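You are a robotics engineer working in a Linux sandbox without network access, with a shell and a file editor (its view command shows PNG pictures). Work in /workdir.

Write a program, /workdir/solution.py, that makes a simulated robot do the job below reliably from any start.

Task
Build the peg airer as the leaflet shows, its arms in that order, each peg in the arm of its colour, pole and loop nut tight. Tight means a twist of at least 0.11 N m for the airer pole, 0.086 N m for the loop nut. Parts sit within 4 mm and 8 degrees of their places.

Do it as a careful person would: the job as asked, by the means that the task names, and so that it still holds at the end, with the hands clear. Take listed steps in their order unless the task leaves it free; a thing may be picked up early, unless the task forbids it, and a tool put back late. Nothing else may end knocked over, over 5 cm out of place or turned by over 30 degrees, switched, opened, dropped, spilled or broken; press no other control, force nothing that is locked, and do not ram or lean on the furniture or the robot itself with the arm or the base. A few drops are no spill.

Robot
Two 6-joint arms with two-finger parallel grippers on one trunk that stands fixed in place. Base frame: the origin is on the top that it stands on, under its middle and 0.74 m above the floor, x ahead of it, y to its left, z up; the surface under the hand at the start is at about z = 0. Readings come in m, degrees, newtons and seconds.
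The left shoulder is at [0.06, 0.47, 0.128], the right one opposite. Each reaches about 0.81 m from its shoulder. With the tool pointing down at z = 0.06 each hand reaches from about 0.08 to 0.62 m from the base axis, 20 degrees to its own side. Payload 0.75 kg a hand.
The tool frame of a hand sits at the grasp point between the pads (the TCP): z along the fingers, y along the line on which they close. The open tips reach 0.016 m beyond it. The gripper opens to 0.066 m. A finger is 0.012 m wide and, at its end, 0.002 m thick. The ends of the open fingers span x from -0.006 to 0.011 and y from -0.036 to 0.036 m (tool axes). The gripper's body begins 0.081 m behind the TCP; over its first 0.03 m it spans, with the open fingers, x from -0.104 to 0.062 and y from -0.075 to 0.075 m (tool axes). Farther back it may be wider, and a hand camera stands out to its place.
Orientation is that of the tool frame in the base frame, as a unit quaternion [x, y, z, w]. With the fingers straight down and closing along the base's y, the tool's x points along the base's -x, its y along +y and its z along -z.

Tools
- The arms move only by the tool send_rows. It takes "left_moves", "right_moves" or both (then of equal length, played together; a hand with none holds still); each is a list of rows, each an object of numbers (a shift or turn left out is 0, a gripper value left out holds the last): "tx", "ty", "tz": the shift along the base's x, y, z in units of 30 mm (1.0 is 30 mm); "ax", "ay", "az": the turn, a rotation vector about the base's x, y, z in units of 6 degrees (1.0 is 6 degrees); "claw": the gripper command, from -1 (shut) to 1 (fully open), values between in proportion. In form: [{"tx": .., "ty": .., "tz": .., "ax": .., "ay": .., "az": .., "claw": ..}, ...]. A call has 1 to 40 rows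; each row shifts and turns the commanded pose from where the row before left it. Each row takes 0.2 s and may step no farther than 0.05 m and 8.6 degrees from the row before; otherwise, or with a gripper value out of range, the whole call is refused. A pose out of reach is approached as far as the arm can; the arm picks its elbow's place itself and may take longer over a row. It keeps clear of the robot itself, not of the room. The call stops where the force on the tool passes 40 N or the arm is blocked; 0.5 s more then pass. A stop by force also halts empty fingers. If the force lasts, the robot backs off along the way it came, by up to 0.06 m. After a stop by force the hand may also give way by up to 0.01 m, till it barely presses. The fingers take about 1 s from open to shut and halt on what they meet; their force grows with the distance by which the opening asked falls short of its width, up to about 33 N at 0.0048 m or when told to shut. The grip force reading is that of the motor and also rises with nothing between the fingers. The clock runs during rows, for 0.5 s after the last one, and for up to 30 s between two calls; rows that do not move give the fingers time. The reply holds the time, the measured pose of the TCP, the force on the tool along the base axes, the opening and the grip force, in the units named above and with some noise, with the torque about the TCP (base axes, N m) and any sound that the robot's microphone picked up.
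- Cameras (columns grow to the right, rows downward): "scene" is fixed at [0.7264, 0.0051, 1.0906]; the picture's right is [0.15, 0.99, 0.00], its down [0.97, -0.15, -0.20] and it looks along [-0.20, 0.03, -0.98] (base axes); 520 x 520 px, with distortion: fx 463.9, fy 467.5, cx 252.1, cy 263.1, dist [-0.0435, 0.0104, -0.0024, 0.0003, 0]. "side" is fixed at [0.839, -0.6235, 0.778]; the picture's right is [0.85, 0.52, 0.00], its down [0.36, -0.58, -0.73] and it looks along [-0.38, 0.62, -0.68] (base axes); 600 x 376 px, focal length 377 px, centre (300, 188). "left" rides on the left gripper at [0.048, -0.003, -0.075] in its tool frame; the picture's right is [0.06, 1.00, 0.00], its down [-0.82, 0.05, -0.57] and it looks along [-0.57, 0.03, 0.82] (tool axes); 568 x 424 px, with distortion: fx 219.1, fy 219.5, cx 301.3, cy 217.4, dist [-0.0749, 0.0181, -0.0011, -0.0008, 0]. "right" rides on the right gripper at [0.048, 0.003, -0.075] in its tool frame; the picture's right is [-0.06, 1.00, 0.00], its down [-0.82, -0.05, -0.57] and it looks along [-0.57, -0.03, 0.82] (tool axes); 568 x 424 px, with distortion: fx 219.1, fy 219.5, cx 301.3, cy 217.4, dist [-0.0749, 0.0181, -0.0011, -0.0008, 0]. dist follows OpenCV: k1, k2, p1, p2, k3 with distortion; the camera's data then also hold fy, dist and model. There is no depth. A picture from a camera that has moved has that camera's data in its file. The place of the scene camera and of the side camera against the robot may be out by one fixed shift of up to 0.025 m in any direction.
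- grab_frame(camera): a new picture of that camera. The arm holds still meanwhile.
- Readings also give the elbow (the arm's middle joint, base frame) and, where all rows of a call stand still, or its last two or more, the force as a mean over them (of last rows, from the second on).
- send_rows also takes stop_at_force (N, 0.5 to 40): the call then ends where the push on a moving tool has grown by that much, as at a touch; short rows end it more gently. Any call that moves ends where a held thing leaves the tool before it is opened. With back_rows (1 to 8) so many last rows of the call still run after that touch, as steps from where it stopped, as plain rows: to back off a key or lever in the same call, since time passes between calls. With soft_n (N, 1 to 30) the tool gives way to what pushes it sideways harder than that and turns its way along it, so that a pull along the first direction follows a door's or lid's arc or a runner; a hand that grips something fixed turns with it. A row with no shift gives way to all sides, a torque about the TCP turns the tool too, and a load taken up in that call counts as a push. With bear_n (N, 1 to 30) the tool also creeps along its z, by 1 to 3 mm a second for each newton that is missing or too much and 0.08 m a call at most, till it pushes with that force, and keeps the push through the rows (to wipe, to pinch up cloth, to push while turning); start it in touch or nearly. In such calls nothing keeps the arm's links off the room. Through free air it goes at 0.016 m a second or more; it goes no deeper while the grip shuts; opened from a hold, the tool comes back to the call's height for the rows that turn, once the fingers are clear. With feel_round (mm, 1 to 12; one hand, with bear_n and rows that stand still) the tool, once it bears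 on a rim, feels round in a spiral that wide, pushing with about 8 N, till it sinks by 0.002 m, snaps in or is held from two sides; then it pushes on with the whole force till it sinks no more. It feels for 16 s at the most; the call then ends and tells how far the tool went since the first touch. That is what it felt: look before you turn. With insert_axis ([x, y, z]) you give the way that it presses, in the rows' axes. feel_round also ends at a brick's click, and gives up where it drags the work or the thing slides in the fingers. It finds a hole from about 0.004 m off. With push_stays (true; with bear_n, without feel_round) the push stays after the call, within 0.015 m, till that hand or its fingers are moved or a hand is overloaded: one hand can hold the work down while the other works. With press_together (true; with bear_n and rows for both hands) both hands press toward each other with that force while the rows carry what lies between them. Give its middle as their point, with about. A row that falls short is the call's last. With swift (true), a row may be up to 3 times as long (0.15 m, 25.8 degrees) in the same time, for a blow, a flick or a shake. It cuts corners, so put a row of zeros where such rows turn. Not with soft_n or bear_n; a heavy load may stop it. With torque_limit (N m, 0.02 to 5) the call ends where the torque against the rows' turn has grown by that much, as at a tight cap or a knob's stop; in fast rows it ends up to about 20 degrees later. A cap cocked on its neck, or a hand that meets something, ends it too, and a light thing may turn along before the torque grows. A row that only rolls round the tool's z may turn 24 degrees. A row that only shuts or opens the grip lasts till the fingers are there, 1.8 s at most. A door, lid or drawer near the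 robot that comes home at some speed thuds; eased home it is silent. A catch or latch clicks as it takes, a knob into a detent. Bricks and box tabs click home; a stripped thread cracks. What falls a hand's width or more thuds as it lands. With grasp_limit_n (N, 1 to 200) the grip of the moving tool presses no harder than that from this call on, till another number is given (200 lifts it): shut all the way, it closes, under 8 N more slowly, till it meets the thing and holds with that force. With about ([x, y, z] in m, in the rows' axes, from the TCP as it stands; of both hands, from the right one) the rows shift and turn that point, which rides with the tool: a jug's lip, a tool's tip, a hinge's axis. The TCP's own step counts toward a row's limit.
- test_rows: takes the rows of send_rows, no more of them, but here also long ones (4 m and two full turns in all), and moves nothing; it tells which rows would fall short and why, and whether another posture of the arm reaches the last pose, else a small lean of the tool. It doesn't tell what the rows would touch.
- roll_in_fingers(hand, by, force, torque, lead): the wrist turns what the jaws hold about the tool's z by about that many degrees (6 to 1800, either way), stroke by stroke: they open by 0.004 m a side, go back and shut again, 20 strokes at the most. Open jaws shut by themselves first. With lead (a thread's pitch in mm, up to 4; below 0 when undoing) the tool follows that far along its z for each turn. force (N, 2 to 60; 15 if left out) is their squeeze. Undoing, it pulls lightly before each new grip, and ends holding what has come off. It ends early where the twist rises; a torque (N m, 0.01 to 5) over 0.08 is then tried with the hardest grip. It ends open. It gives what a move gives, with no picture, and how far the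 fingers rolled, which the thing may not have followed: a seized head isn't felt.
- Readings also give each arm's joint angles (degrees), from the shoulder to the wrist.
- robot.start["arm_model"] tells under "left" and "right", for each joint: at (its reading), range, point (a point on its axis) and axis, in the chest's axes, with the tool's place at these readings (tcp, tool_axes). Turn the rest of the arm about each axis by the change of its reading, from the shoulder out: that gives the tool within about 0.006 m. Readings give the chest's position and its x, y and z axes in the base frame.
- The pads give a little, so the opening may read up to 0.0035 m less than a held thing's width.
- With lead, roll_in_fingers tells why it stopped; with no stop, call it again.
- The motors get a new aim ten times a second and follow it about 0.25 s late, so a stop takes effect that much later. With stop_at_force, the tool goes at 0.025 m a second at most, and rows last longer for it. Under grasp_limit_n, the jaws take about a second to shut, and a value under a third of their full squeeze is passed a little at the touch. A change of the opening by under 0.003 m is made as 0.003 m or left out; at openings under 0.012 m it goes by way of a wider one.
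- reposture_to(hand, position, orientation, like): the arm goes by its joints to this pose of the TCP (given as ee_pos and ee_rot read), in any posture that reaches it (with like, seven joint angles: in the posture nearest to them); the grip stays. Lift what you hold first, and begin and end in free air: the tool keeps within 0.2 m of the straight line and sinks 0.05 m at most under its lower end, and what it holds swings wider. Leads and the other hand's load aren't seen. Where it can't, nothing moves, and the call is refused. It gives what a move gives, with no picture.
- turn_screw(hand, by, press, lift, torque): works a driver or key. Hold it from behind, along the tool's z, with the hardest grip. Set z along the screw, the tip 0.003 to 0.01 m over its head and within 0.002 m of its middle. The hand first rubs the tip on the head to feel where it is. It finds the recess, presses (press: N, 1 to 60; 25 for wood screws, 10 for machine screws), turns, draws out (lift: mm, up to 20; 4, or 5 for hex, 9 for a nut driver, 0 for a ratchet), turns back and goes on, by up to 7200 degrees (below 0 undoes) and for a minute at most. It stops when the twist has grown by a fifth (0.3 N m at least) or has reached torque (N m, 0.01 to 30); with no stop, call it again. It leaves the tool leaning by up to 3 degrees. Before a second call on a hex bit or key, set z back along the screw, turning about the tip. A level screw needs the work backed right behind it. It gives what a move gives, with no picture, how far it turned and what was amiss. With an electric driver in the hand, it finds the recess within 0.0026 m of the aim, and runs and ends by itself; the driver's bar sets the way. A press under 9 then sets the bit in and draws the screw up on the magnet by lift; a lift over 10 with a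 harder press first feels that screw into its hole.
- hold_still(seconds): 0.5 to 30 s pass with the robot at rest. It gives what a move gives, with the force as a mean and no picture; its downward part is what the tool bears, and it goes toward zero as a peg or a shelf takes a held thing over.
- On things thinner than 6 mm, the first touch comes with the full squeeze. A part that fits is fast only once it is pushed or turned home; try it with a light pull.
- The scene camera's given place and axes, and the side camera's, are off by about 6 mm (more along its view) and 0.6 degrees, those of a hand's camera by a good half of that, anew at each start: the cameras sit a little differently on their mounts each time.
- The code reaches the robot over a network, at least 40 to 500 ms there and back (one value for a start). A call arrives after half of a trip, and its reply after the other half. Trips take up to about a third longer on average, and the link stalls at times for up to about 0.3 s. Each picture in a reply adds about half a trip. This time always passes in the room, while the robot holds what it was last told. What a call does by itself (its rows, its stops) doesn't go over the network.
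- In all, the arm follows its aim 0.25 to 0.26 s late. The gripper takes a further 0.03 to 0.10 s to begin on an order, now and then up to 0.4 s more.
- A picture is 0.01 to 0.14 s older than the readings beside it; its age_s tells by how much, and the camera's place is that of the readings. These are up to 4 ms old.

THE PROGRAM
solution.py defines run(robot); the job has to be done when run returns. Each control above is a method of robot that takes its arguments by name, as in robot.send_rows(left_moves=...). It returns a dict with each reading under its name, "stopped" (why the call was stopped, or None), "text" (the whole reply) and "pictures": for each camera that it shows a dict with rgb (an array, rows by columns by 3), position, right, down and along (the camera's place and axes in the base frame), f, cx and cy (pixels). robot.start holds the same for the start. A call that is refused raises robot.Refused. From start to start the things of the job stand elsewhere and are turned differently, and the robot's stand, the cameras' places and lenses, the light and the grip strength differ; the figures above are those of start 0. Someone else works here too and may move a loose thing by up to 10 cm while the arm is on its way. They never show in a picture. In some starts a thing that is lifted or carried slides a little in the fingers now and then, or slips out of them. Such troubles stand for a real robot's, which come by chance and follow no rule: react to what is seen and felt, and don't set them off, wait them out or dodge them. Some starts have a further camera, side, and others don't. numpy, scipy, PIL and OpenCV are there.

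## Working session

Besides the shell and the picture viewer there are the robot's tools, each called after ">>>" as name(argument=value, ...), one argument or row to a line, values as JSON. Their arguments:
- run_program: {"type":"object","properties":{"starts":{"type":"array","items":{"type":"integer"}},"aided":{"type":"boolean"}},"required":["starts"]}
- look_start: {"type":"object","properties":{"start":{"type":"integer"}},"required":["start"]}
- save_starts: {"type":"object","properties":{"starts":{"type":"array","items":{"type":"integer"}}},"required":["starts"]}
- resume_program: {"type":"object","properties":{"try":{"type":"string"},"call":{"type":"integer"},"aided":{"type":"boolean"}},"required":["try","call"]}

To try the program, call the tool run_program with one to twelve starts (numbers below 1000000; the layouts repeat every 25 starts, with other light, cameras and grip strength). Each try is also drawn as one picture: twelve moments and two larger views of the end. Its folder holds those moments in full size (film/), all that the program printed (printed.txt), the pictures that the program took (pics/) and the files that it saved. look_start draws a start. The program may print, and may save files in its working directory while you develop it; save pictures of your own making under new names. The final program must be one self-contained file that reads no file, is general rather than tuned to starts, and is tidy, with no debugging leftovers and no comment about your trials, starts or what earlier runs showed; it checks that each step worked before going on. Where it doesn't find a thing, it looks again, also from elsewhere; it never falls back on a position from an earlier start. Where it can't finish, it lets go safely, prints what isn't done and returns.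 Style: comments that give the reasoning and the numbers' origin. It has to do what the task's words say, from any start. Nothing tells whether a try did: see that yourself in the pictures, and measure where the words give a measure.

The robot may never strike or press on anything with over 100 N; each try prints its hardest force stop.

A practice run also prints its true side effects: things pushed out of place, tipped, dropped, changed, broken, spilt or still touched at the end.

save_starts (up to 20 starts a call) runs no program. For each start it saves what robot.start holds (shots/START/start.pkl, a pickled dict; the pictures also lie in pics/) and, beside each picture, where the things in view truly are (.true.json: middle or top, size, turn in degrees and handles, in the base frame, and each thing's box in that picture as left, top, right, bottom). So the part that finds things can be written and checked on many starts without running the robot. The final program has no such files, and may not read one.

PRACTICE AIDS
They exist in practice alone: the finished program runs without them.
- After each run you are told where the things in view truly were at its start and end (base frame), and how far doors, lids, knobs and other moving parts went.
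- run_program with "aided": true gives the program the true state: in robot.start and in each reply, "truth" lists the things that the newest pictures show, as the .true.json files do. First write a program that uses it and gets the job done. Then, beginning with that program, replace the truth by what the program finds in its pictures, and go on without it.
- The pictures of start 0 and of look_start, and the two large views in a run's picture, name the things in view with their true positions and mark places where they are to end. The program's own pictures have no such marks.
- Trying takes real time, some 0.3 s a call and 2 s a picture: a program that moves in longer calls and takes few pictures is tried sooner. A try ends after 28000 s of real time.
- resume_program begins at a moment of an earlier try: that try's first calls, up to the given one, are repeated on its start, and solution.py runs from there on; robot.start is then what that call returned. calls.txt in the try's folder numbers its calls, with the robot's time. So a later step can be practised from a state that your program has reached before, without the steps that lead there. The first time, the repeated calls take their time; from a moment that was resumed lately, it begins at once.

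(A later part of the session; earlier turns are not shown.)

```bash
cd /workdir && sed -n 1,275p src/g_job.py
```

```text
# ---------------------------------------------------------------- the job

# Postures of the left arm (the right one mirrors them) that keep the hand high above all things and show its half of
# the table and the leaflet. Every joint takes very different angles, so that its error can be told from the others'.
SURVEY = np.array([[0, -25, 110, 0, 85, 0], [-5, 15, 72, -25, 100, -60], [-12, 18, 58, 0, 100, -130],
                   [-10, 25, 55, 35, 110, 35], [-30, 25, 55, 15, 110, 85], [-45, 15, 68, -15, 75, 40],
                   [-45, 15, 65, 15, 70, 130], [-45, 10, 55, -5, 95, 140], [-28, 12, 70, 10, 70, 150],
                   [-8, 10, 75, 0, 85, 160], [-30, 5, 78, -10, 102, 110], [-20, -35, 125, 25, 72, 70.]])
PARK = SURVEY[0]
TABLE = (0.15, -0.65), (0.8, 0.65)      # corners of the area that the hands reach

# Heights of each part over its final place: where it clears the airer, first meets it, and comes to rest on it.
# They follow from the shapes; pole and nut rest on the start of their threads, and a peg on its push fit.
Seat = collections.namedtuple('Seat', 'clear rim floor')
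SEATS = {kind: Seat(*np.array(heights) * MM) for kind, heights in {
    'pole': (12, 12, 3.5), 'hub': (62, 62, 0), 'arm': (18, 18, 1), 'disc': (24, 24, 1),
    'nut': (12, 12, 6), 'peg': (64.5, 14.5, 11)}.items()}
HOVER = 12 * MM                         # more than a travelling arm ends off its aim
POCKET, RING = 22.5 * MM, 127.5 * MM    # from the pole to a bar's tongue, and from there to its ring


def mirrored(arm, postures):
    """Postures of the left arm, as they are for that arm."""
    return postures * [-arm.sign, 1, 1, -arm.sign, 1, -arm.sign]


def upright(T):
    return frame(T[:3, 3], rz(bearing(T[:3, 0])))


def tight(torques):
    """Whether a run of wrist torques (N m) shows a tight thread.

    The task asks for 0.11 at most. The joints' friction adds about 0.05 to a reading and noise as much again, so it
    takes two readings near 0.26, or six over 0.19 where the fingers slip round first.
    """
    return np.mean(torques[-2:]) > 0.26 or min(torques[-6:]) > 0.19


class Job:
    """The build. The right hand fits the bars, from the tray on its side, and the left hand all else."""

    def __init__(self, robot):
        self.robot, self.scene = robot, Scene()
        self.left, self.right = self.arms = [Arm(robot, name, robot.start) for name in ('left', 'right')]
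        self.left.other, self.right.other = self.right, self.left
        self.trays = [Body('parts tray', 'grey'), Body('arm tray', 'grey')]
        self.scene.rack = self.trays[0]
        self.foot, self.disc = Body('foot', 'slate'), Body('disc', 'slate')
        self.hub, self.pole, self.nut = [Body(kind, 'white') for kind in ('hub', 'pole', 'nut')]
        self.bars, self.pegs = [[Body(kind, colour) for colour in COLOURS] for kind in ('arm', 'peg')]
        self.mates = dict(zip(self.bars + self.pegs, self.pegs + self.bars))
        # Each part's final pose in the foot's frame; those of the bars and pegs come with the leaflet.
        self.places = {body: frame(Z * height * MM) for body, height in
                       ((self.foot, 0), (self.pole, 20), (self.hub, 110), (self.disc, 148), (self.nut, 160))}
        self.leaflet = None
        self.built = [self.foot]
        self.loose = set()                      # set in, but not yet screwed down or pressed home
        self.askew = {}                         # bars out of line, and how far anticlockwise their rings are
        self.turned = collections.Counter()     # degrees that the pole and the nut have been screwed
        self.tries = collections.Counter()      # how often a peg has been pressed, or a bar straightened
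        self.bound_for = frame()                # where a hand last travelled to
        self.mishaps = 0

    # ------------------------------------------------------------ moving and looking

    def move(self, arm, q, alone=True):
        """Brings the arm to that posture, clear of everything; unless they work together, the other arm parks first."""
        other = arm.other
        if q is None:
            raise Trouble(f'the {arm.name} arm does not reach')
        if alone and max(abs(other.q - PARK)[:3]) > 25:
            self.move(other, PARK, False)
        self.bound_for = arm.tool(q)
        with self.scene.imagining(present=[Limb(other, [other.q])]):
            arm.travel(self.scene.route(arm, q))

    def look(self, arm):
        """A view from the arm's camera; empty fingers open first, to hide less."""
        if not arm.load and arm.width < OPEN - 3 * MM:
            arm.jaws(OPEN)
        return View(arm, self.robot.grab_frame(camera=arm.name)['pictures'][arm.name])

    def survey(self):
        """Calibrates the arms, reads the leaflet and finds every thing."""
        # The first pictures are taken at rest, so they give each camera's place on its tool.
        for arm in self.arms:
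            View(arm, self.robot.start['pictures'][arm.name])
        for arm in self.arms[::-1]:
            arm.anchor()
            arm.travel([arm.q, PARK])
        views = []
        # If the leaflet isn't made out, the round is repeated a little to either side.
        for elsewhere in (0, 1, -1):
            for arm in self.arms[::-1]:
                for q in mirrored(arm, SURVEY + elsewhere * np.array([4, 0, 0, 0, 0, 12])):
                    arm.travel([arm.q, q])
                    views.append(self.look(arm))
            self.leaflet, order = read_leaflet(calibrate(self.arms, views), views)
            if order:
                break
        else:
            raise Trouble('the leaflet cannot be read')
        for parts, out, height in ((self.bars, POCKET, 116 * MM), (self.pegs, POCKET + RING, 83.5 * MM)):
            parts.sort(key=lambda part: order.index(part.colour))
            self.places.update({part: frame(R=rz(72 * k)) @ frame([out, 0, height]) for k, part in enumerate(parts)})
        things = self.scene.things = [self.leaflet]
        left, right = [[view for view in views if view.arm is arm] for arm in self.arms]
        # Each thing is first looked for on the side where it is laid out, the larger ones before the smaller.
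        for bodies, pictures, low, high in (([self.foot], views, (0.25, -0.25), (0.7, 0.25)),
                                            ([self.trays[1], *self.bars], right, (0.25, -0.65), (0.78, 0)),
                                            ([self.trays[0], self.hub, self.pole, self.nut, self.disc, *self.pegs],
                                             left, (0.22, 0), (0.78, 0.62))):
            for body in bodies:
                if not find(body, pictures, things, low, high):
                    self.search(body)
                self.hang(body)
                things.append(body)
        # The pole stands on a pin of its tray, on which nothing may be set down later.
        pin = apply(inv(self.trays[0].T), self.pole.T[:3, 3]) / MM
        self.trays[0].solids.append(Block(pin - [5, 5, 4], pin + [5, 5, 12]))

    def search(self, body):
        """Looks for a thing that is not where it was, from the nearer arm's survey postures first."""
        note('SEARCH', body)
        last = np.array([0.45, 0, 0]) if body.T is None else body.T[:3, 3]
        views = []
        for arm in sorted(self.arms, key=lambda arm: norm(arm.shoulder - last)):
            # The best view of the last known place has it 0.2 m ahead, and above the fingers in the picture.
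            for q in sorted(mirrored(arm, SURVEY),
                            key=lambda q: norm(apply(inv(arm.camera(q)), last * [1, 1, 0]) - [0, -0.08, 0.2])):
                try:
                    self.move(arm, q)
                except Trouble:
                    continue
                views.append(self.look(arm))
                if len(views) % 4:
                    continue
                in_place = body in self.built[1:] and self.still_there(body, views, (3, 3, 3, 2, 2, 4), 0.33)
                if in_place or find(body, views, self.scene.things, *TABLE):
                    spy('found', body)
                    body.strayed = False
                    self.review(views, body)
                    return views
        raise Trouble(f'the {body} is nowhere to be seen')

    def review(self, views, found):
        """Where one loose thing has moved, others may have, too: these are found anew as far as the views show them."""
        loads = [arm.load for arm in self.arms]
        for body in self.scene.things:
            loose = body not in (self.leaflet, found, *loads, *self.built)
            if loose and sum(self.in_sight([body], [view]) for view in views) > 1:
                if not self.refit([body], views, (3, 3, 0.5, 0.3, 0.3, 2), enough=0.4):
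                    body.strayed = not find(body, views, self.scene.things, *TABLE)
                    note('  REVIEW', body, body.strayed); spy('', body)
            if body not in loads:
                self.hang(body)

    def hang(self, body):
        """A peg that is upright over a hole of the rack hangs in it, which gives its height."""
        for hole in self.scene.holes() if body.kind == 'peg' else ():
            if apart(body.T, hole)[0] < 0.014 and body.T[2, 2] > 0.98:
                body.T = frame([*body.T[:2, 3], hole[2, 3]])

    def refit(self, bodies, views, spread, pivot=None, moves=(), enough=0.33):
        """Corrects the pose of bodies that move as one, and returns the support; 0 if the views do not show them.

        Unless the fit from the present pose is plainly right, each of the moves is tried as a start, too, and has to
        beat it by a margin. Chance alone gives a support of about 0.2.
        """
        before, fits = [body.T for body in bodies], []
        for move in (np.eye(4), *moves):
            for body, T in zip(bodies, before):
                body.T = move @ T
            support, count = fit(bodies, views, spread, self.scene.things, pivot, (14, 8, 5, 3, 2))
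            margin = 0.13 * fits[0][2] if fits else 0
            fits.append(((support - 0.2) * count - margin, support, count, [body.T for body in bodies]))
            if fits[0][1] > 0.8:
                break
        _, support, _, poses = max(fits, key=first)
        note_fit(bodies, support, fits, pivot, poses, before)
        for body, T in zip(bodies, poses if support > enough else before):
            body.T = T
        spy('', bodies[-1])
        return support if support > enough else 0

    def place(self, body, base):
        """The final place of a part, going by the pose of another part."""
        return upright(base.T @ inv(self.places[base]) @ self.places[body])

    def stand_airer(self, T):
        """Puts all built parts in their places on a foot at T."""
        for body in self.built:
            body.T = shifted(T @ self.places[body], Z * (SEATS[body.kind].floor if body in self.loose else 0))

    def in_sight(self, bodies, views):
        return sum(len(body.outline(view, self.scene.things)[0]) for body in bodies for view in views) > 25

    def see_airer(self, views):
        """Measures where the airer stands and how it is turned; tells whether the views show it."""
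        bars, turns = [bar for bar in self.bars if bar in self.built], np.arange(-180, 180, 2)
        # The hub may have spun by any amount, so the bars' colours vote on its turn before the outline is fitted.
        poses = np.array([self.foot.T @ frame(R=rz(turn)) for turn in turns])
        votes, spine = np.ones(len(turns)), np.linspace([20, 0, 28], [110, 0, 28], 10) * MM
        for bar, view in itertools.product(bars, views):
            uv = view.project([apply(T @ self.places[bar], spine) for T in poses])
            votes += np.sum(likeness(bar.colour, view.colours(uv)) * view.shows(uv), 1)
        best = np.argmax(votes * (1 - abs(turns) / 360))
        if bars: note('  votes', turns[best], votes[best], votes[90])
        self.stand_airer(self.foot.T)
        core = [body for body in self.built if body.kind in ('foot', 'pole', 'hub')]
        # A bare hub looks the same every 72 degrees, so a few starts cover all its turns.
        moves = swings(self.foot.T, rz, (-24, -12, 12, 24, 36) if self.hub in core and not bars else [turns[best]])
        seen = self.refit(core + bars, views, (3, 3, 0, 0, 0, 4 * (self.hub in core)), None, moves)
        self.stand_airer(self.foot.T)
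        return seen

    def see_bar(self, bar, views):
        """Measures where a bar's ring is; its peg goes along."""
        peg, before = self.mates[bar], bar.T
        seen = self.refit([bar], views, (2, 3, 1.5, 0.5, 0.5, 2), bar.T @ frame(RING * X),
                          swings(bar.T, rz, (-6, -3, 3, 6)))
        if peg in self.built:
            peg.T = bar.T @ inv(before) @ peg.T
        return seen

    def see_peg(self, peg, views):
        """Measures how high and how tilted a peg stands in its ring."""
        bar = self.mates[peg]
        if not self.see_bar(bar, views):
            return False
        peg.T = self.place(peg, bar)
        ring = peg.T @ frame(55 * MM * Z)
        # It may be part of the way home, rest on its push fit, or lean to any side with its clip caught on the ring.
        caught = [ring @ frame(R=rz(side) @ ry(17)) @ frame([3 * MM, 0, 23 * MM]) @ inv(ring)
                  for side in range(0, 360, 45)]
        return self.refit([peg], views, (0.4, 0.4, 3, 4, 4, 0), ring, [frame(Z * up * MM) for up in (5, 11)] + caught)

    def still_there(self, body, views, spread, enough):
        """Whether the views show a built part about where it was."""
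        turns = (-3, 3) if body.colour in COLOURS else (-60, -30, 30, 60, 90) if body is self.nut else ()
        if body.kind == 'peg' and len(views) > 1:
            enough = 0.47   # an empty ring alone matches about 0.4 of a peg's outline
        return self.refit([body], views, spread, None, swings(self.foot.T, rz, turns), enough)

    def inspect(self, views):
        """Checks that the airer is as it should be, as far as the views show it: above all its newest part."""
        if not self.see_airer(views) and self.in_sight([self.foot], views):
            self.foot.strayed = True
            raise Trouble('the airer is not where it was')
        for body in [body for body in self.built[:-1] if body.colour in COLOURS] + self.built[-1:]:
            place = body.T
            if self.in_sight([body], views) and not self.still_there(body, views, (1.5, 1.5, 3, 2, 2, 4), 0.25):
                self.search(body)
            if apart(body.T, place)[0] > (0.025 if body.kind == 'peg' else 0.015):
                self.built.remove(body)
                raise Trouble(f'the {body} is not in its place')
            body.T = place

    def find_airer(self):
        """Looks for the airer anew. Its round foot shows no turn, so the last known one is the best guess."""
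        turn = self.foot.T[:3, :3]
        views = self.search(self.foot)
        self.foot.T = frame(self.foot.T[:3, 3], turn)
        self.inspect(views)

    def hover(self, arm, T, body, alone=True):
        """Brings the tool to T, over a part of the airer, and measures that part from there."""
        self.move(arm, arm.joints(T), alone)
        before, views = body.T, [self.look(arm)]
        self.see_airer(views)
        seen = (self.see_peg(body, views) if body.kind == 'peg' else
                self.refit([body], views, (2, 2, 0.5, 0.3, 0.3, 8), body.T @ GRIPS[body.kind][0].pose))
```

```bash
cd /workdir && sed -n 275,570p src/g_job.py
```

```text
                self.refit([body], views, (2, 2, 0.5, 0.3, 0.3, 8), body.T @ GRIPS[body.kind][0].pose))
        if not seen or apart(body.T, before)[0] > 0.025:
            self.foot.strayed = True
            raise Trouble(f'the {body} is not where it was')

    # ------------------------------------------------------------ taking and placing

    def take(self, arm, body, way):
        """Measures the body from close by and takes hold of it. False if it was not where it was thought to be."""
        planned, retreat = way.tool(body), way.retreat(body)
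        self.move(arm, arm.joints(shifted(planned, retreat)))
        views, body.glimpses = body.glimpses + [self.look(arm)], []
        # One view gives no depth, so the body is taken to be at its known height.
        tilt = 0.3 if body.T[2, 2] > 0.99 else 3
        if not self.in_sight([body], views[-1:]):
            arm.line(shifted(planned, 0.03 * unit(retreat)))
            views.append(self.look(arm))
        # A poor fit leads to a search; once that has borne the place out, less is asked of the next one.
        enough = 0.6 if body.colour == 'white' else 0.5 if body.kind == 'arm' else 0.4
        enough = max(enough - 0.08 * len(self.scene.shunned), 0.38)
        spread = 4, 4, 0.5 if len(views) == 1 else 2, tilt, tilt, 5
        if not self.refit([body], views, spread, frame((body.T @ way.grip.pose)[:3, 3]), enough=enough):
            self.scene.shunned.append(planned)
            self.search(body)
            return False
        distance, angle = apart(way.tool(body), planned)
        # The fingers may have only 4 mm to spare, so a larger correction needs a new plan.
        if distance > 4 * MM or angle > 8:
            body.glimpses = views[-1:]
            return False
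        self.close_on(arm, body, way)
        return True

    def close_on(self, arm, body, way):
        """Moves the open fingers straight onto the body, and shuts them."""
        T, grip = way.tool(body), way.grip
        arm.jaws(grip.width + 2 * way.spare)
        arm.retreat = way.retreat(body)
        arm.line(shifted(T, unit(arm.retreat) * MM))
        arm.settle(PAD, apply(T, PAD))
        off = apply(inv(arm.tool()) @ T, PAD) - PAD
        arm.pinch(body, grip.width)
        arm.load, arm.grip, arm.chances, arm.source = body, grip, 0, apply(arm.tool(), PAD)
        # Shutting centres the body between the fingers, but not along the pads.
        arm.gripped = arm.held = frame(off * [1, 0, 1]) @ inv(T) @ body.T

    def hand_over(self, giver, mounts):
        """Passes a load to the other hand, which takes it in a way that suits one of the mounts."""
        taker, body = giver.other, giver.load
        giver.chances -= 1
        T, way = self.scene.meeting(giver, mounts)
        self.move(giver, giver.joints(T))
        self.see_load(giver)
        self.move(taker, taker.joints(shifted(way.tool(body), way.retreat(body))), False)
        self.refit([body], [self.look(taker)], (3, 3, 3, 1.5, 1.5, 1.5), body.T @ way.grip.pose)
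        self.close_on(taker, body, way)
        taker.chances, taker.retreat = 2, None
        giver.load, giver.retreat = None, -giver.grip.rise * T[:3, 2]
        giver.jaws(OPEN)
        self.withdraw(giver)

    def withdraw(self, arm):
        """Takes the hand back to free air; a rise starts with the shoulder alone, or its lag would drag the hand
        sideways.
        """
        retreat, arm.retreat = arm.retreat, None
        T = shifted(arm.tool(), retreat)
        if retreat[2] > 0.4 * norm(retreat):
            arm.sink(-6 * MM)
        arm.line(arm.raised(T, 0) if arm.joints(T, 0.6) is None else T)

    def let_go(self, arm):
        """Opens just enough to miss the neighbours (or the nut's loop, which is 36 mm wide), and withdraws."""
        body, arm.load = arm.load, None
        body.T = arm.tool() @ arm.held
        arm.jaws(48 * MM if body is self.nut else arm.grip.width + 8 * MM)
        self.withdraw(arm)

    def see_load(self, arm, steady=False):
        """Measures how the load sits in the fingers, where it may have slid down or swung about the pads.

        It is steady if it has been neither carried nor touched since the last look.
        """
        view, body = self.look(arm), arm.load
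        tool = arm.tool(view.q)
        body.T, pads = tool @ arm.gripped, tool @ frame(PAD)
        spread = 2, 0.7, 2, 1, 2 if steady else 4, 1
        support = self.refit([body], [view], spread, pads, enough=0.3)
        if support < 0.8 and not steady and self.in_sight([body], [view]):
            # Both run nearly along the line of sight and are easily imagined. So a wide swing has to fit clearly
            # better, and a long slide is only tried where the load is not seen at all.
            slides = [] if support else [frame((tool[:3, 1] * tool[2, 1] - Z) * d * MM) for d in (5, 10, 15)]
            moves = slides + swings(pads, ry, (-48, -36, -24, -12, 12, 24, 36, 48))
            self.refit([body], [view], spread, pads, moves, max(support, 0.2) + 0.13)
        arm.held = inv(tool) @ body.T
        distance, angle = apart(arm.gripped @ arm.grip.pose, arm.held @ arm.grip.pose)
        if distance > 4 * MM or angle > 7:
            arm.gripped = arm.held
        if angle > 18:
            raise Trouble(f'the {body} has swung in the fingers')
        return view

    def carry(self, arm, goal, rise):
        """Brings the load to that height over the handiest of the goal's look-alike turns, and returns that one."""
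        body = arm.load
        goals = [goal @ frame(R=rz(turn)) for turn in range(0, 360, PERIOD[body.kind])]
        tools = [shifted(T, 6 * MM * Z) @ inv(arm.held) for T in goals]
        costs = self.scene.costs(arm, tools, [rise * Z] * len(goals), arm.grip.width + 8 * MM, lenient=True)
        if costs.min() == np.inf:
            raise Trouble(f'the {body} cannot be placed as it is held')
        self.move(arm, arm.joints(shifted(tools[costs.argmin()], rise * Z)))
        return goals[costs.argmin()]

    def put_down(self, arm, pose):
        """Hangs the load in the rack or, by feel, lays it on the table."""
        body, rack = arm.load, self.scene.rack
        if body.kind == 'peg' and pose[2, 2] > 0.9 and pose[2, 3] > 8 * MM:
            offset = self.insert(arm, rack, inv(rack.T) @ pose)
            self.let_go(arm)
            body.T = rack.T @ offset
        else:
            pose = self.carry(arm, pose, 0.03)
            self.see_load(arm)
            arm.retreat = 0.04 * Z
            arm.line(shifted(pose, 3 * MM * Z) @ inv(arm.held))
            place = apply(pose @ inv(arm.held), PAD)
            arm.seat(PAD, place, rim=1, floor=place[2], press=4 * MM, widest=-1)     # no rim to find, so no circling
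            self.let_go(arm)

    def set_back(self, arm):
        """Lowers a load that the fingers caught again higher up onto what broke its fall, and lets it go."""
        here, place = apply(arm.tool(), PAD), arm.source
        if norm((here - place)[:2]) > 0.02:
            place = np.r_[here[:2], place[2]]
        arm.grip, arm.chances, arm.load.strayed = arm.grip._replace(width=arm.width), 0, True
        arm.retreat = arm.grip.rise * Z
        arm.seat(PAD, place, place[2], place[2], 5 * MM, 3.5 * MM)
        self.let_go(arm)

    def unload(self, arm):
        """Sets the load down on the first free place that suits the way it is held."""
        scene, body = self.scene, arm.load
        holes = scene.free_holes(body) if body.kind == 'peg' and arm.chances > -2 else []
        places = [poses for rest in STOPS[body.kind] for poses in scene.free_places(body, [arm], rest)]
        for pose in itertools.chain(holes, *places):
            if scene.costs(arm, [shifted(pose, 6 * MM * Z) @ inv(arm.held)], [0.08 * Z], arm.width + 0.01)[0] < np.inf:
                return self.put_down(arm, pose)
        arm.chances = 1
        raise Trouble(f'there is no safe place for the {body}')

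    def shift(self, body):
        """Moves a loose part away, to where it can be taken for its place: a peg, for even the farthest ring."""
        spot, rise = self.scene.canopy.T[:3, 3], SEATS[body.kind].clear + HOVER
        arms, turn = (self.arms[::-1], 270) if body.kind == 'arm' else (self.arms, bearing(spot - self.left.shoulder))
        goal = frame(spot, rz(turn)) @ next(T for part, T in self.places.items() if part.kind == body.kind)
        for _ in range(3):
            if body.strayed:
                self.search(body)
            mounts = self.scene.wanted(arms[0], body, goal, rise)
            plan = self.scene.detour(arms, body, mounts, rise) or self.scene.detour(arms, body, mounts, rise, True)
            if not plan:
                break
            taker, way, stop = plan
            if self.take(taker, body, way):
                self.withdraw(taker)
                return self.put_down(taker, stop)
        raise Trouble(f'the {body} cannot be moved out of the way')

    def fetch(self, arm, body, goal):
        """Gets the body into that arm's fingers in a way that suits the goal."""
        arms, rise = sorted(self.arms, key=lambda other: other is not arm), SEATS[body.kind].clear + HOVER
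        for _ in range(8):
            if body.strayed:
                self.search(body)
            plan = self.scene.plan(arms, body, goal, rise)
            if not plan and any(then.min() < np.inf for _, then in self.scene.mounts(arm, body, goal, rise)):
                # It may be hemmed in. Pegs topple at a touch, so they are moved away rather than shaved past.
                gaps = {part: body.distance(apply(part.T, part.points)).min()
                        for part in self.places if part not in (body, *self.built)}
                near = sorted((part for part in gaps if gaps[part] < 0.03),
                              key=lambda part: (part.kind != 'peg', gaps[part]))
                if not near or near[0].kind != 'peg':
                    plan = self.scene.plan(arms, body, goal, rise, lenient=True)
                if not plan and near:
                    self.shift(near[0])
                    continue
            if not plan:
                break
            taker, way, stop = plan
            if self.take(taker, body, way):
                taker.chances = 2 * (stop is None)
                self.withdraw(taker)
                if stop is None:
                    return
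                self.put_down(taker, stop)
        body.strayed = True
        raise Trouble(f'the {body} cannot be picked up')

    def insert(self, arm, base, offset):
        """Sets the load in at its place, given in the frame of the base, and returns that place as it was turned."""
        body = arm.load
        clear, rim, floor = SEATS[body.kind] if base in self.built else SEATS['peg']._replace(floor=5 * MM)
        arm.chances -= 1
        goal = upright(base.T @ offset)
        offset = offset @ inv(goal) @ self.carry(arm, goal, clear + HOVER)
        arm.retreat = HOVER * Z
        # Load and base are measured twice on the way down, each time in one picture, so that the arm's errors cancel.
        views, guess = [], base.T
        for heights in ([clear], [rim]) if clear == rim else ([clear, rim + 4 * MM], [rim]):
            views.append(self.see_load(arm, steady=bool(views)))
            base.T = guess
            seen = (self.see_bar(base, views) if base.kind == 'arm' else
                    self.refit([base], views, (1.5, 1.5, 0.2, 0.1, 0.1, 3), frame(goal[:3, 3])))
            if not seen and base in self.built and self.in_sight([base], views[-1:]) and not self.see_airer(views):
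                self.foot.strayed = True
                raise Trouble('the airer is not where it was')
            goal = upright(base.T @ offset)
            for height in heights:
                over = shifted(goal, (height + 5 * MM) * Z)
                distance, angle = apart(arm.tool() @ arm.held, over)
                if distance > 4 * MM or angle > 1.5:
                    arm.line(over @ inv(arm.held))
                arm.retreat = (clear + HOVER - height) * Z
        # The point that is steered is the one that meets the rim: a peg's shank, or the bottom of any other part.
        lead = Z * (clear - rim)
        arm.settle(apply(arm.held, lead), apply(over, lead), height=2.5 * MM)
        arm.retreat = (clear + HOVER) * Z
        place = apply(goal, lead)
        met = arm.seat(apply(arm.held, lead), place, place[2] + rim, place[2] + floor,
                       (4.5 if body.kind == 'arm' else 7) * MM, (4 if base.kind == 'arm' else 6) * MM)
        view = self.see_load(arm)
        if base.kind == 'arm':
            self.see_bar(base, [view])
        off = apply(body.T, lead) - apply(base.T @ offset, lead)
        note('  height', off / MM, met)
        # A part that sits on the rim is still high; a peg may lean in its ring, since pressing will right it.
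        leeway = 7 * MM if base.kind == 'arm' else max(3 * MM, 0.3 * (rim - floor))
        if not met or norm(off[:2]) > 9 * MM or off[2] > floor + leeway:
            arm.retreat = (clear + HOVER - off[2]) * Z
            raise Trouble(f'the {body} did not go in')
        arm.retreat = max(clear + HOVER, arm.grip.rise) * Z
        return offset

    def persist(self, step, *arguments):
        """Runs a step; after a mishap it backs the hands off and runs it again."""
        self.scene.shunned = []
        for tries_left in range(5, -1, -1):
            try:
                for arm in self.arms:
                    self.back_off(arm)
                for arm in self.arms:
                    if arm.load and arm.chances <= 0:
                        self.unload(arm)
                if self.foot.strayed:
                    self.find_airer()
                return step(*arguments)
            except Trouble as trouble:
                note('TROUBLE', trouble)
                self.mishaps += 1
                self.scene.shunned.append(self.bound_for)
                if not tries_left or self.mishaps > 25:
                    raise

    def back_off(self, arm):
        """Frees a hand from wherever a step left it."""
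        if arm.load is self.foot:
            arm.load = None
        if arm.has_slipped():
            self.set_back(arm)
        if arm.retreat is not None:
            if not arm.load:
                arm.jaws(arm.width + 0.012)
            self.withdraw(arm)

    def mount(self, arm, body, base):
        """Fetches a part, sets it in on its base, and checks that it stays there."""
        if body in self.built:
            return
        note('mount', body)
        goal = self.place(body, base)
        if body not in (arm.load, arm.other.load):
            self.fetch(arm, body, goal)
        # A bar that was picked up from its side or back goes to the other hand, and comes back the right way up.
        if arm.load is body and arm.grip.drawback == np.inf:
            self.hand_over(arm, RELAYS)
        if arm.other.load is body:
            self.hand_over(arm.other, self.scene.mounts(arm, body, goal, SEATS[body.kind].clear + HOVER))
        self.places[body] = self.places[base] @ self.insert(arm, base, inv(self.places[base]) @ self.places[body])
        self.built.append(body)
        if body.kind in ('pole', 'nut', 'peg'):
            self.loose.add(body)
        self.let_go(arm)
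        self.inspect([self.look(arm)])

    # ------------------------------------------------------------ the steps
```

```bash
cd /workdir && sed -n 730,905p src/g_job.py
```

```text
        raise Trouble('the hub does not turn')

    def fit_nut(self):
        self.mount(self.left, self.nut, self.disc)
        # Strokes of half a turn bring the fingers back to either side of the loop.
        self.screw(self.nut, 180, 2200)

    def reach_head(self, arm, peg, T, retreat, alone=True):
        """Puts the open fingers round the head of a peg in its ring, and returns where that head is when it is home."""
        self.hover(arm, shifted(T, retreat), peg, alone)
        head = apply(peg.T, HEAD)
        arm.jaws(HEAD_WIDTH + 0.014)
        arm.retreat = retreat
        arm.line(shifted(T, head + MM * Z - apply(T, PAD)))
        arm.settle(PAD, head, height=1.5 * MM)
        return apply(self.place(peg, self.mates[peg]), HEAD)

    def press_pair(self, peg):
        """Presses the peg home while the other hand does the same to one across the airer.

        A peg takes 5 to 25 N, and 10 N on one ring alone would tip the airer over. Both are held by the head, which
        keeps them from jamming askew. The push grows in steps, and only a second try goes to the top of that range.
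        """
        arms, k, hardest = [self.right, self.left], self.pegs.index(peg), 28 if self.tries[peg] else 20
        options = []
        for partner in self.pegs[k - 2], self.pegs[k - 3]:
            for pair in (peg, partner), (partner, peg):
                cost, holds = self.scene.presses(arms, pair, [self.place(peg, self.foot) for peg in pair])
                options.append((cost + 2 * (partner not in self.loose), pair, holds))
        cost, pair, holds = min(options, key=first)
        note('press', *pair, np.array([o[0] for o in options]), [round(np.arccos(-T[2, 2]) / DEG) for T, _ in holds or ()])
        if cost == np.inf:
            raise Trouble(f'the {peg} cannot be pressed home')
        homes = {}
        for arm, peg, hold in reversed(list(zip(arms, pair, holds))):
            homes[arm] = self.reach_head(arm, peg, *hold, alone=arm is self.left)
        for arm, peg in zip(arms, pair):
            arm.pinch(peg, HEAD_WIDTH)
            _, rim, floor = homes[arm][2] + np.array(SEATS['peg'])
            height = apply(arm.tool(), PAD)[2]
            if height > rim + 2 * MM:
                # A peg that is caught by its clip is first stood up and let down onto its push fit.
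                arm.settle(PAD, np.r_[homes[arm][:2], height], height=4 * MM)
                arm.seat(PAD, homes[arm], rim, floor, 4 * MM, 4 * MM)
        # The bars bend under the push, so a head that is home reads 2 mm low; that hand then eases off by 5 N.
        bear, proud = [arm.pressing(PAD) for arm in arms], np.full(2, np.inf)
        for force in range(4, hardest + 1, 4):
            before = proud
            proud = np.array([bear[k](force - 5 * (before[k] < -2 * MM)) - homes[arms[k]][2] for k in (0, 1)])
            note('  proud', proud / MM, [arm.width for arm in arms])
            if max(before + proud) < -2.5 * MM:
                break
        self.tries.update(pair)
        self.askew = {}
        for arm in arms:
            arm.steer(arm.aims([arm.q]))
        for arm in arms:
            arm.jaws(HEAD_WIDTH + 0.014)
        for arm in arms:
            self.withdraw(arm)
        for arm, peg in zip(arms, pair):
            self.check_peg(peg, [self.look(arm)])
        peek(self, pair)

    def check_peg(self, peg, views):
        """Notes whether the peg is home, if the views show it; the limits keep inside the task's 4 mm and 8 degrees."""
        self.see_airer(views)
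        if self.in_sight([peg], views) and self.see_peg(peg, views):
            proud = apply(peg.T - self.place(peg, self.mates[peg]), HEAD)[2]
            note('  home?', peg, proud / MM, np.arccos(peg.T[2, 2]) / DEG)
            (self.loose.add if proud > 2.2 * MM or peg.T[2, 2] < np.cos(7 * DEG) else self.loose.discard)(peg)
        self.stand_airer(self.foot.T)

    def fit_peg(self):
        """Sets the next peg into the ring of its colour or, once all are in, presses one home."""
        missing = [peg for peg in self.pegs if peg not in self.built]
        if missing:
            peg = self.left.load or missing[0]
            self.mount(self.left, peg, self.mates[peg])
        else:
            self.press_pair(min((peg for peg in self.pegs if peg in self.loose), key=self.tries.__getitem__))

    def pegs_to_do(self):
        return any(peg not in self.built or peg in self.loose and self.tries[peg] < 3 for peg in self.pegs)

    def check_all(self):
        """Looks the whole airer over from above the nut, in three directions, and notes what is left to put right."""
        arm, views = self.left, []
        nut = self.nut.T[:3, 3]
        above = arm.joints(arm.raised(frame(nut, pointing(bearing(nut - arm.shoulder))), 0.08))
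        for roll in (-120, 0, 120):
            self.move(arm, None if above is None else above + JOINT[5] * roll)
            views.append(self.look(arm))
        self.inspect(views)
        for peg in self.pegs:
            self.check_peg(peg, views)
        # A bar can swing 4 degrees in its pocket, which is 9 mm at its ring and over 4 mm at its middle. The pockets
        # are hidden now, so the tongues' mean shift tells the hub's turn; the nut has dragged them 0.2 mm clockwise.
        poses = []
        for bar in self.bars:
            place = bar.T
            if self.refit([bar], views, (1, 2, 1, 0.5, 0.5, 4), place, swings(place, rz, (-3, 3))):
                poses.append(inv(place) @ bar.T)
            bar.T = place
        if len(poses) == len(self.bars):
            hub_turn = (np.mean([T[1, 3] for T in poses]) + 0.2 * MM) / POCKET
            skews = {bar: (T[1, 0] - hub_turn) * RING for bar, T in zip(self.bars, poses)}
            note('skew', np.array(list(skews.values())) / MM)
            self.askew = {bar: skew for bar, skew in skews.items() if abs(skew) > 2.7 * MM and self.tries[bar] < 2}

    def straighten(self):
        """Swings each skewed bar back into line with its pocket, by the head of its peg."""
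        while self.askew:
            bar, skew = self.askew.popitem()
            peg = self.mates[bar]
            self.tries[bar] += 1
            options = [(*self.scene.presses([arm], [peg], [self.place(peg, self.foot)]), arm) for arm in self.arms]
            _, holds, arm = min(options, key=first)
            note('straighten', bar, skew / MM, arm.name)
            if holds:
                home = self.reach_head(arm, peg, *holds[0])
                point = apply(inv(arm.tool()), home) * [1, 0, 1]
                arm.pinch(peg, HEAD_WIDTH)
                arm.settle(point, home - skew * bar.T[:3, 1], 0.7 * MM, 4 * MM)
                arm.jaws(HEAD_WIDTH + 0.014)
                self.withdraw(arm)
                self.stand_airer(self.foot.T)

    def build(self):
        """The steps, in the leaflet's order."""
        scene = self.scene
        self.survey()
        spy('survey', self)
        standing = [apply(thing.T, thing.points) for thing in scene.things] + [[arm.shoulder for arm in self.arms]]
        scene.table = Delaunay(np.concatenate(standing)[:, :2])
        scene.canopy = Body('canopy', None, frame(scene.work_spot(self.arms, self.leaflet, self.trays)))
        note('spot', scene.canopy.T[:3, 3] / MM)
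        self.persist(self.clear_spot)
        self.persist(self.drag_foot)
        self.persist(self.fit_pole)
        direction = self.handy_pocket()
        self.persist(self.fit_hub, direction)
        while set(self.bars) - set(self.built):
            self.persist(self.fit_bar, direction)
        self.persist(self.mount, self.left, self.disc, self.hub)
        self.persist(self.fit_nut)
        while self.pegs_to_do() or self.askew:
            while self.pegs_to_do():
                self.persist(self.fit_peg)
            self.persist(self.straighten)
            self.persist(self.check_all)

    def finish(self):
        """Empties the hands, brings them clear and says what is not done."""
        # The second round is for a hand that met a mishap, or had the other one in its way.
        for last_round, arm in itertools.product((False, True), self.arms):
            try:
                self.back_off(arm)
                if arm.load:
                    self.unload(arm)
                self.move(arm, PARK, False)
            except Trouble as trouble:
                if last_round:
                    print(f'The {arm.name} hand is not clear: {trouble}.')
        for part in self.pole, self.hub, *self.bars, self.disc, self.nut, *self.pegs:
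            if part not in self.built or part in self.loose:
                print(f'Not done: the {part} is not {"fast" if part in self.built else "fitted"}.')


def run(robot):
    job = Job(robot)
    try:
        job.build()
    except Trouble as trouble:
        print(f'Stopped, because {trouble}.')
    job.finish()
```

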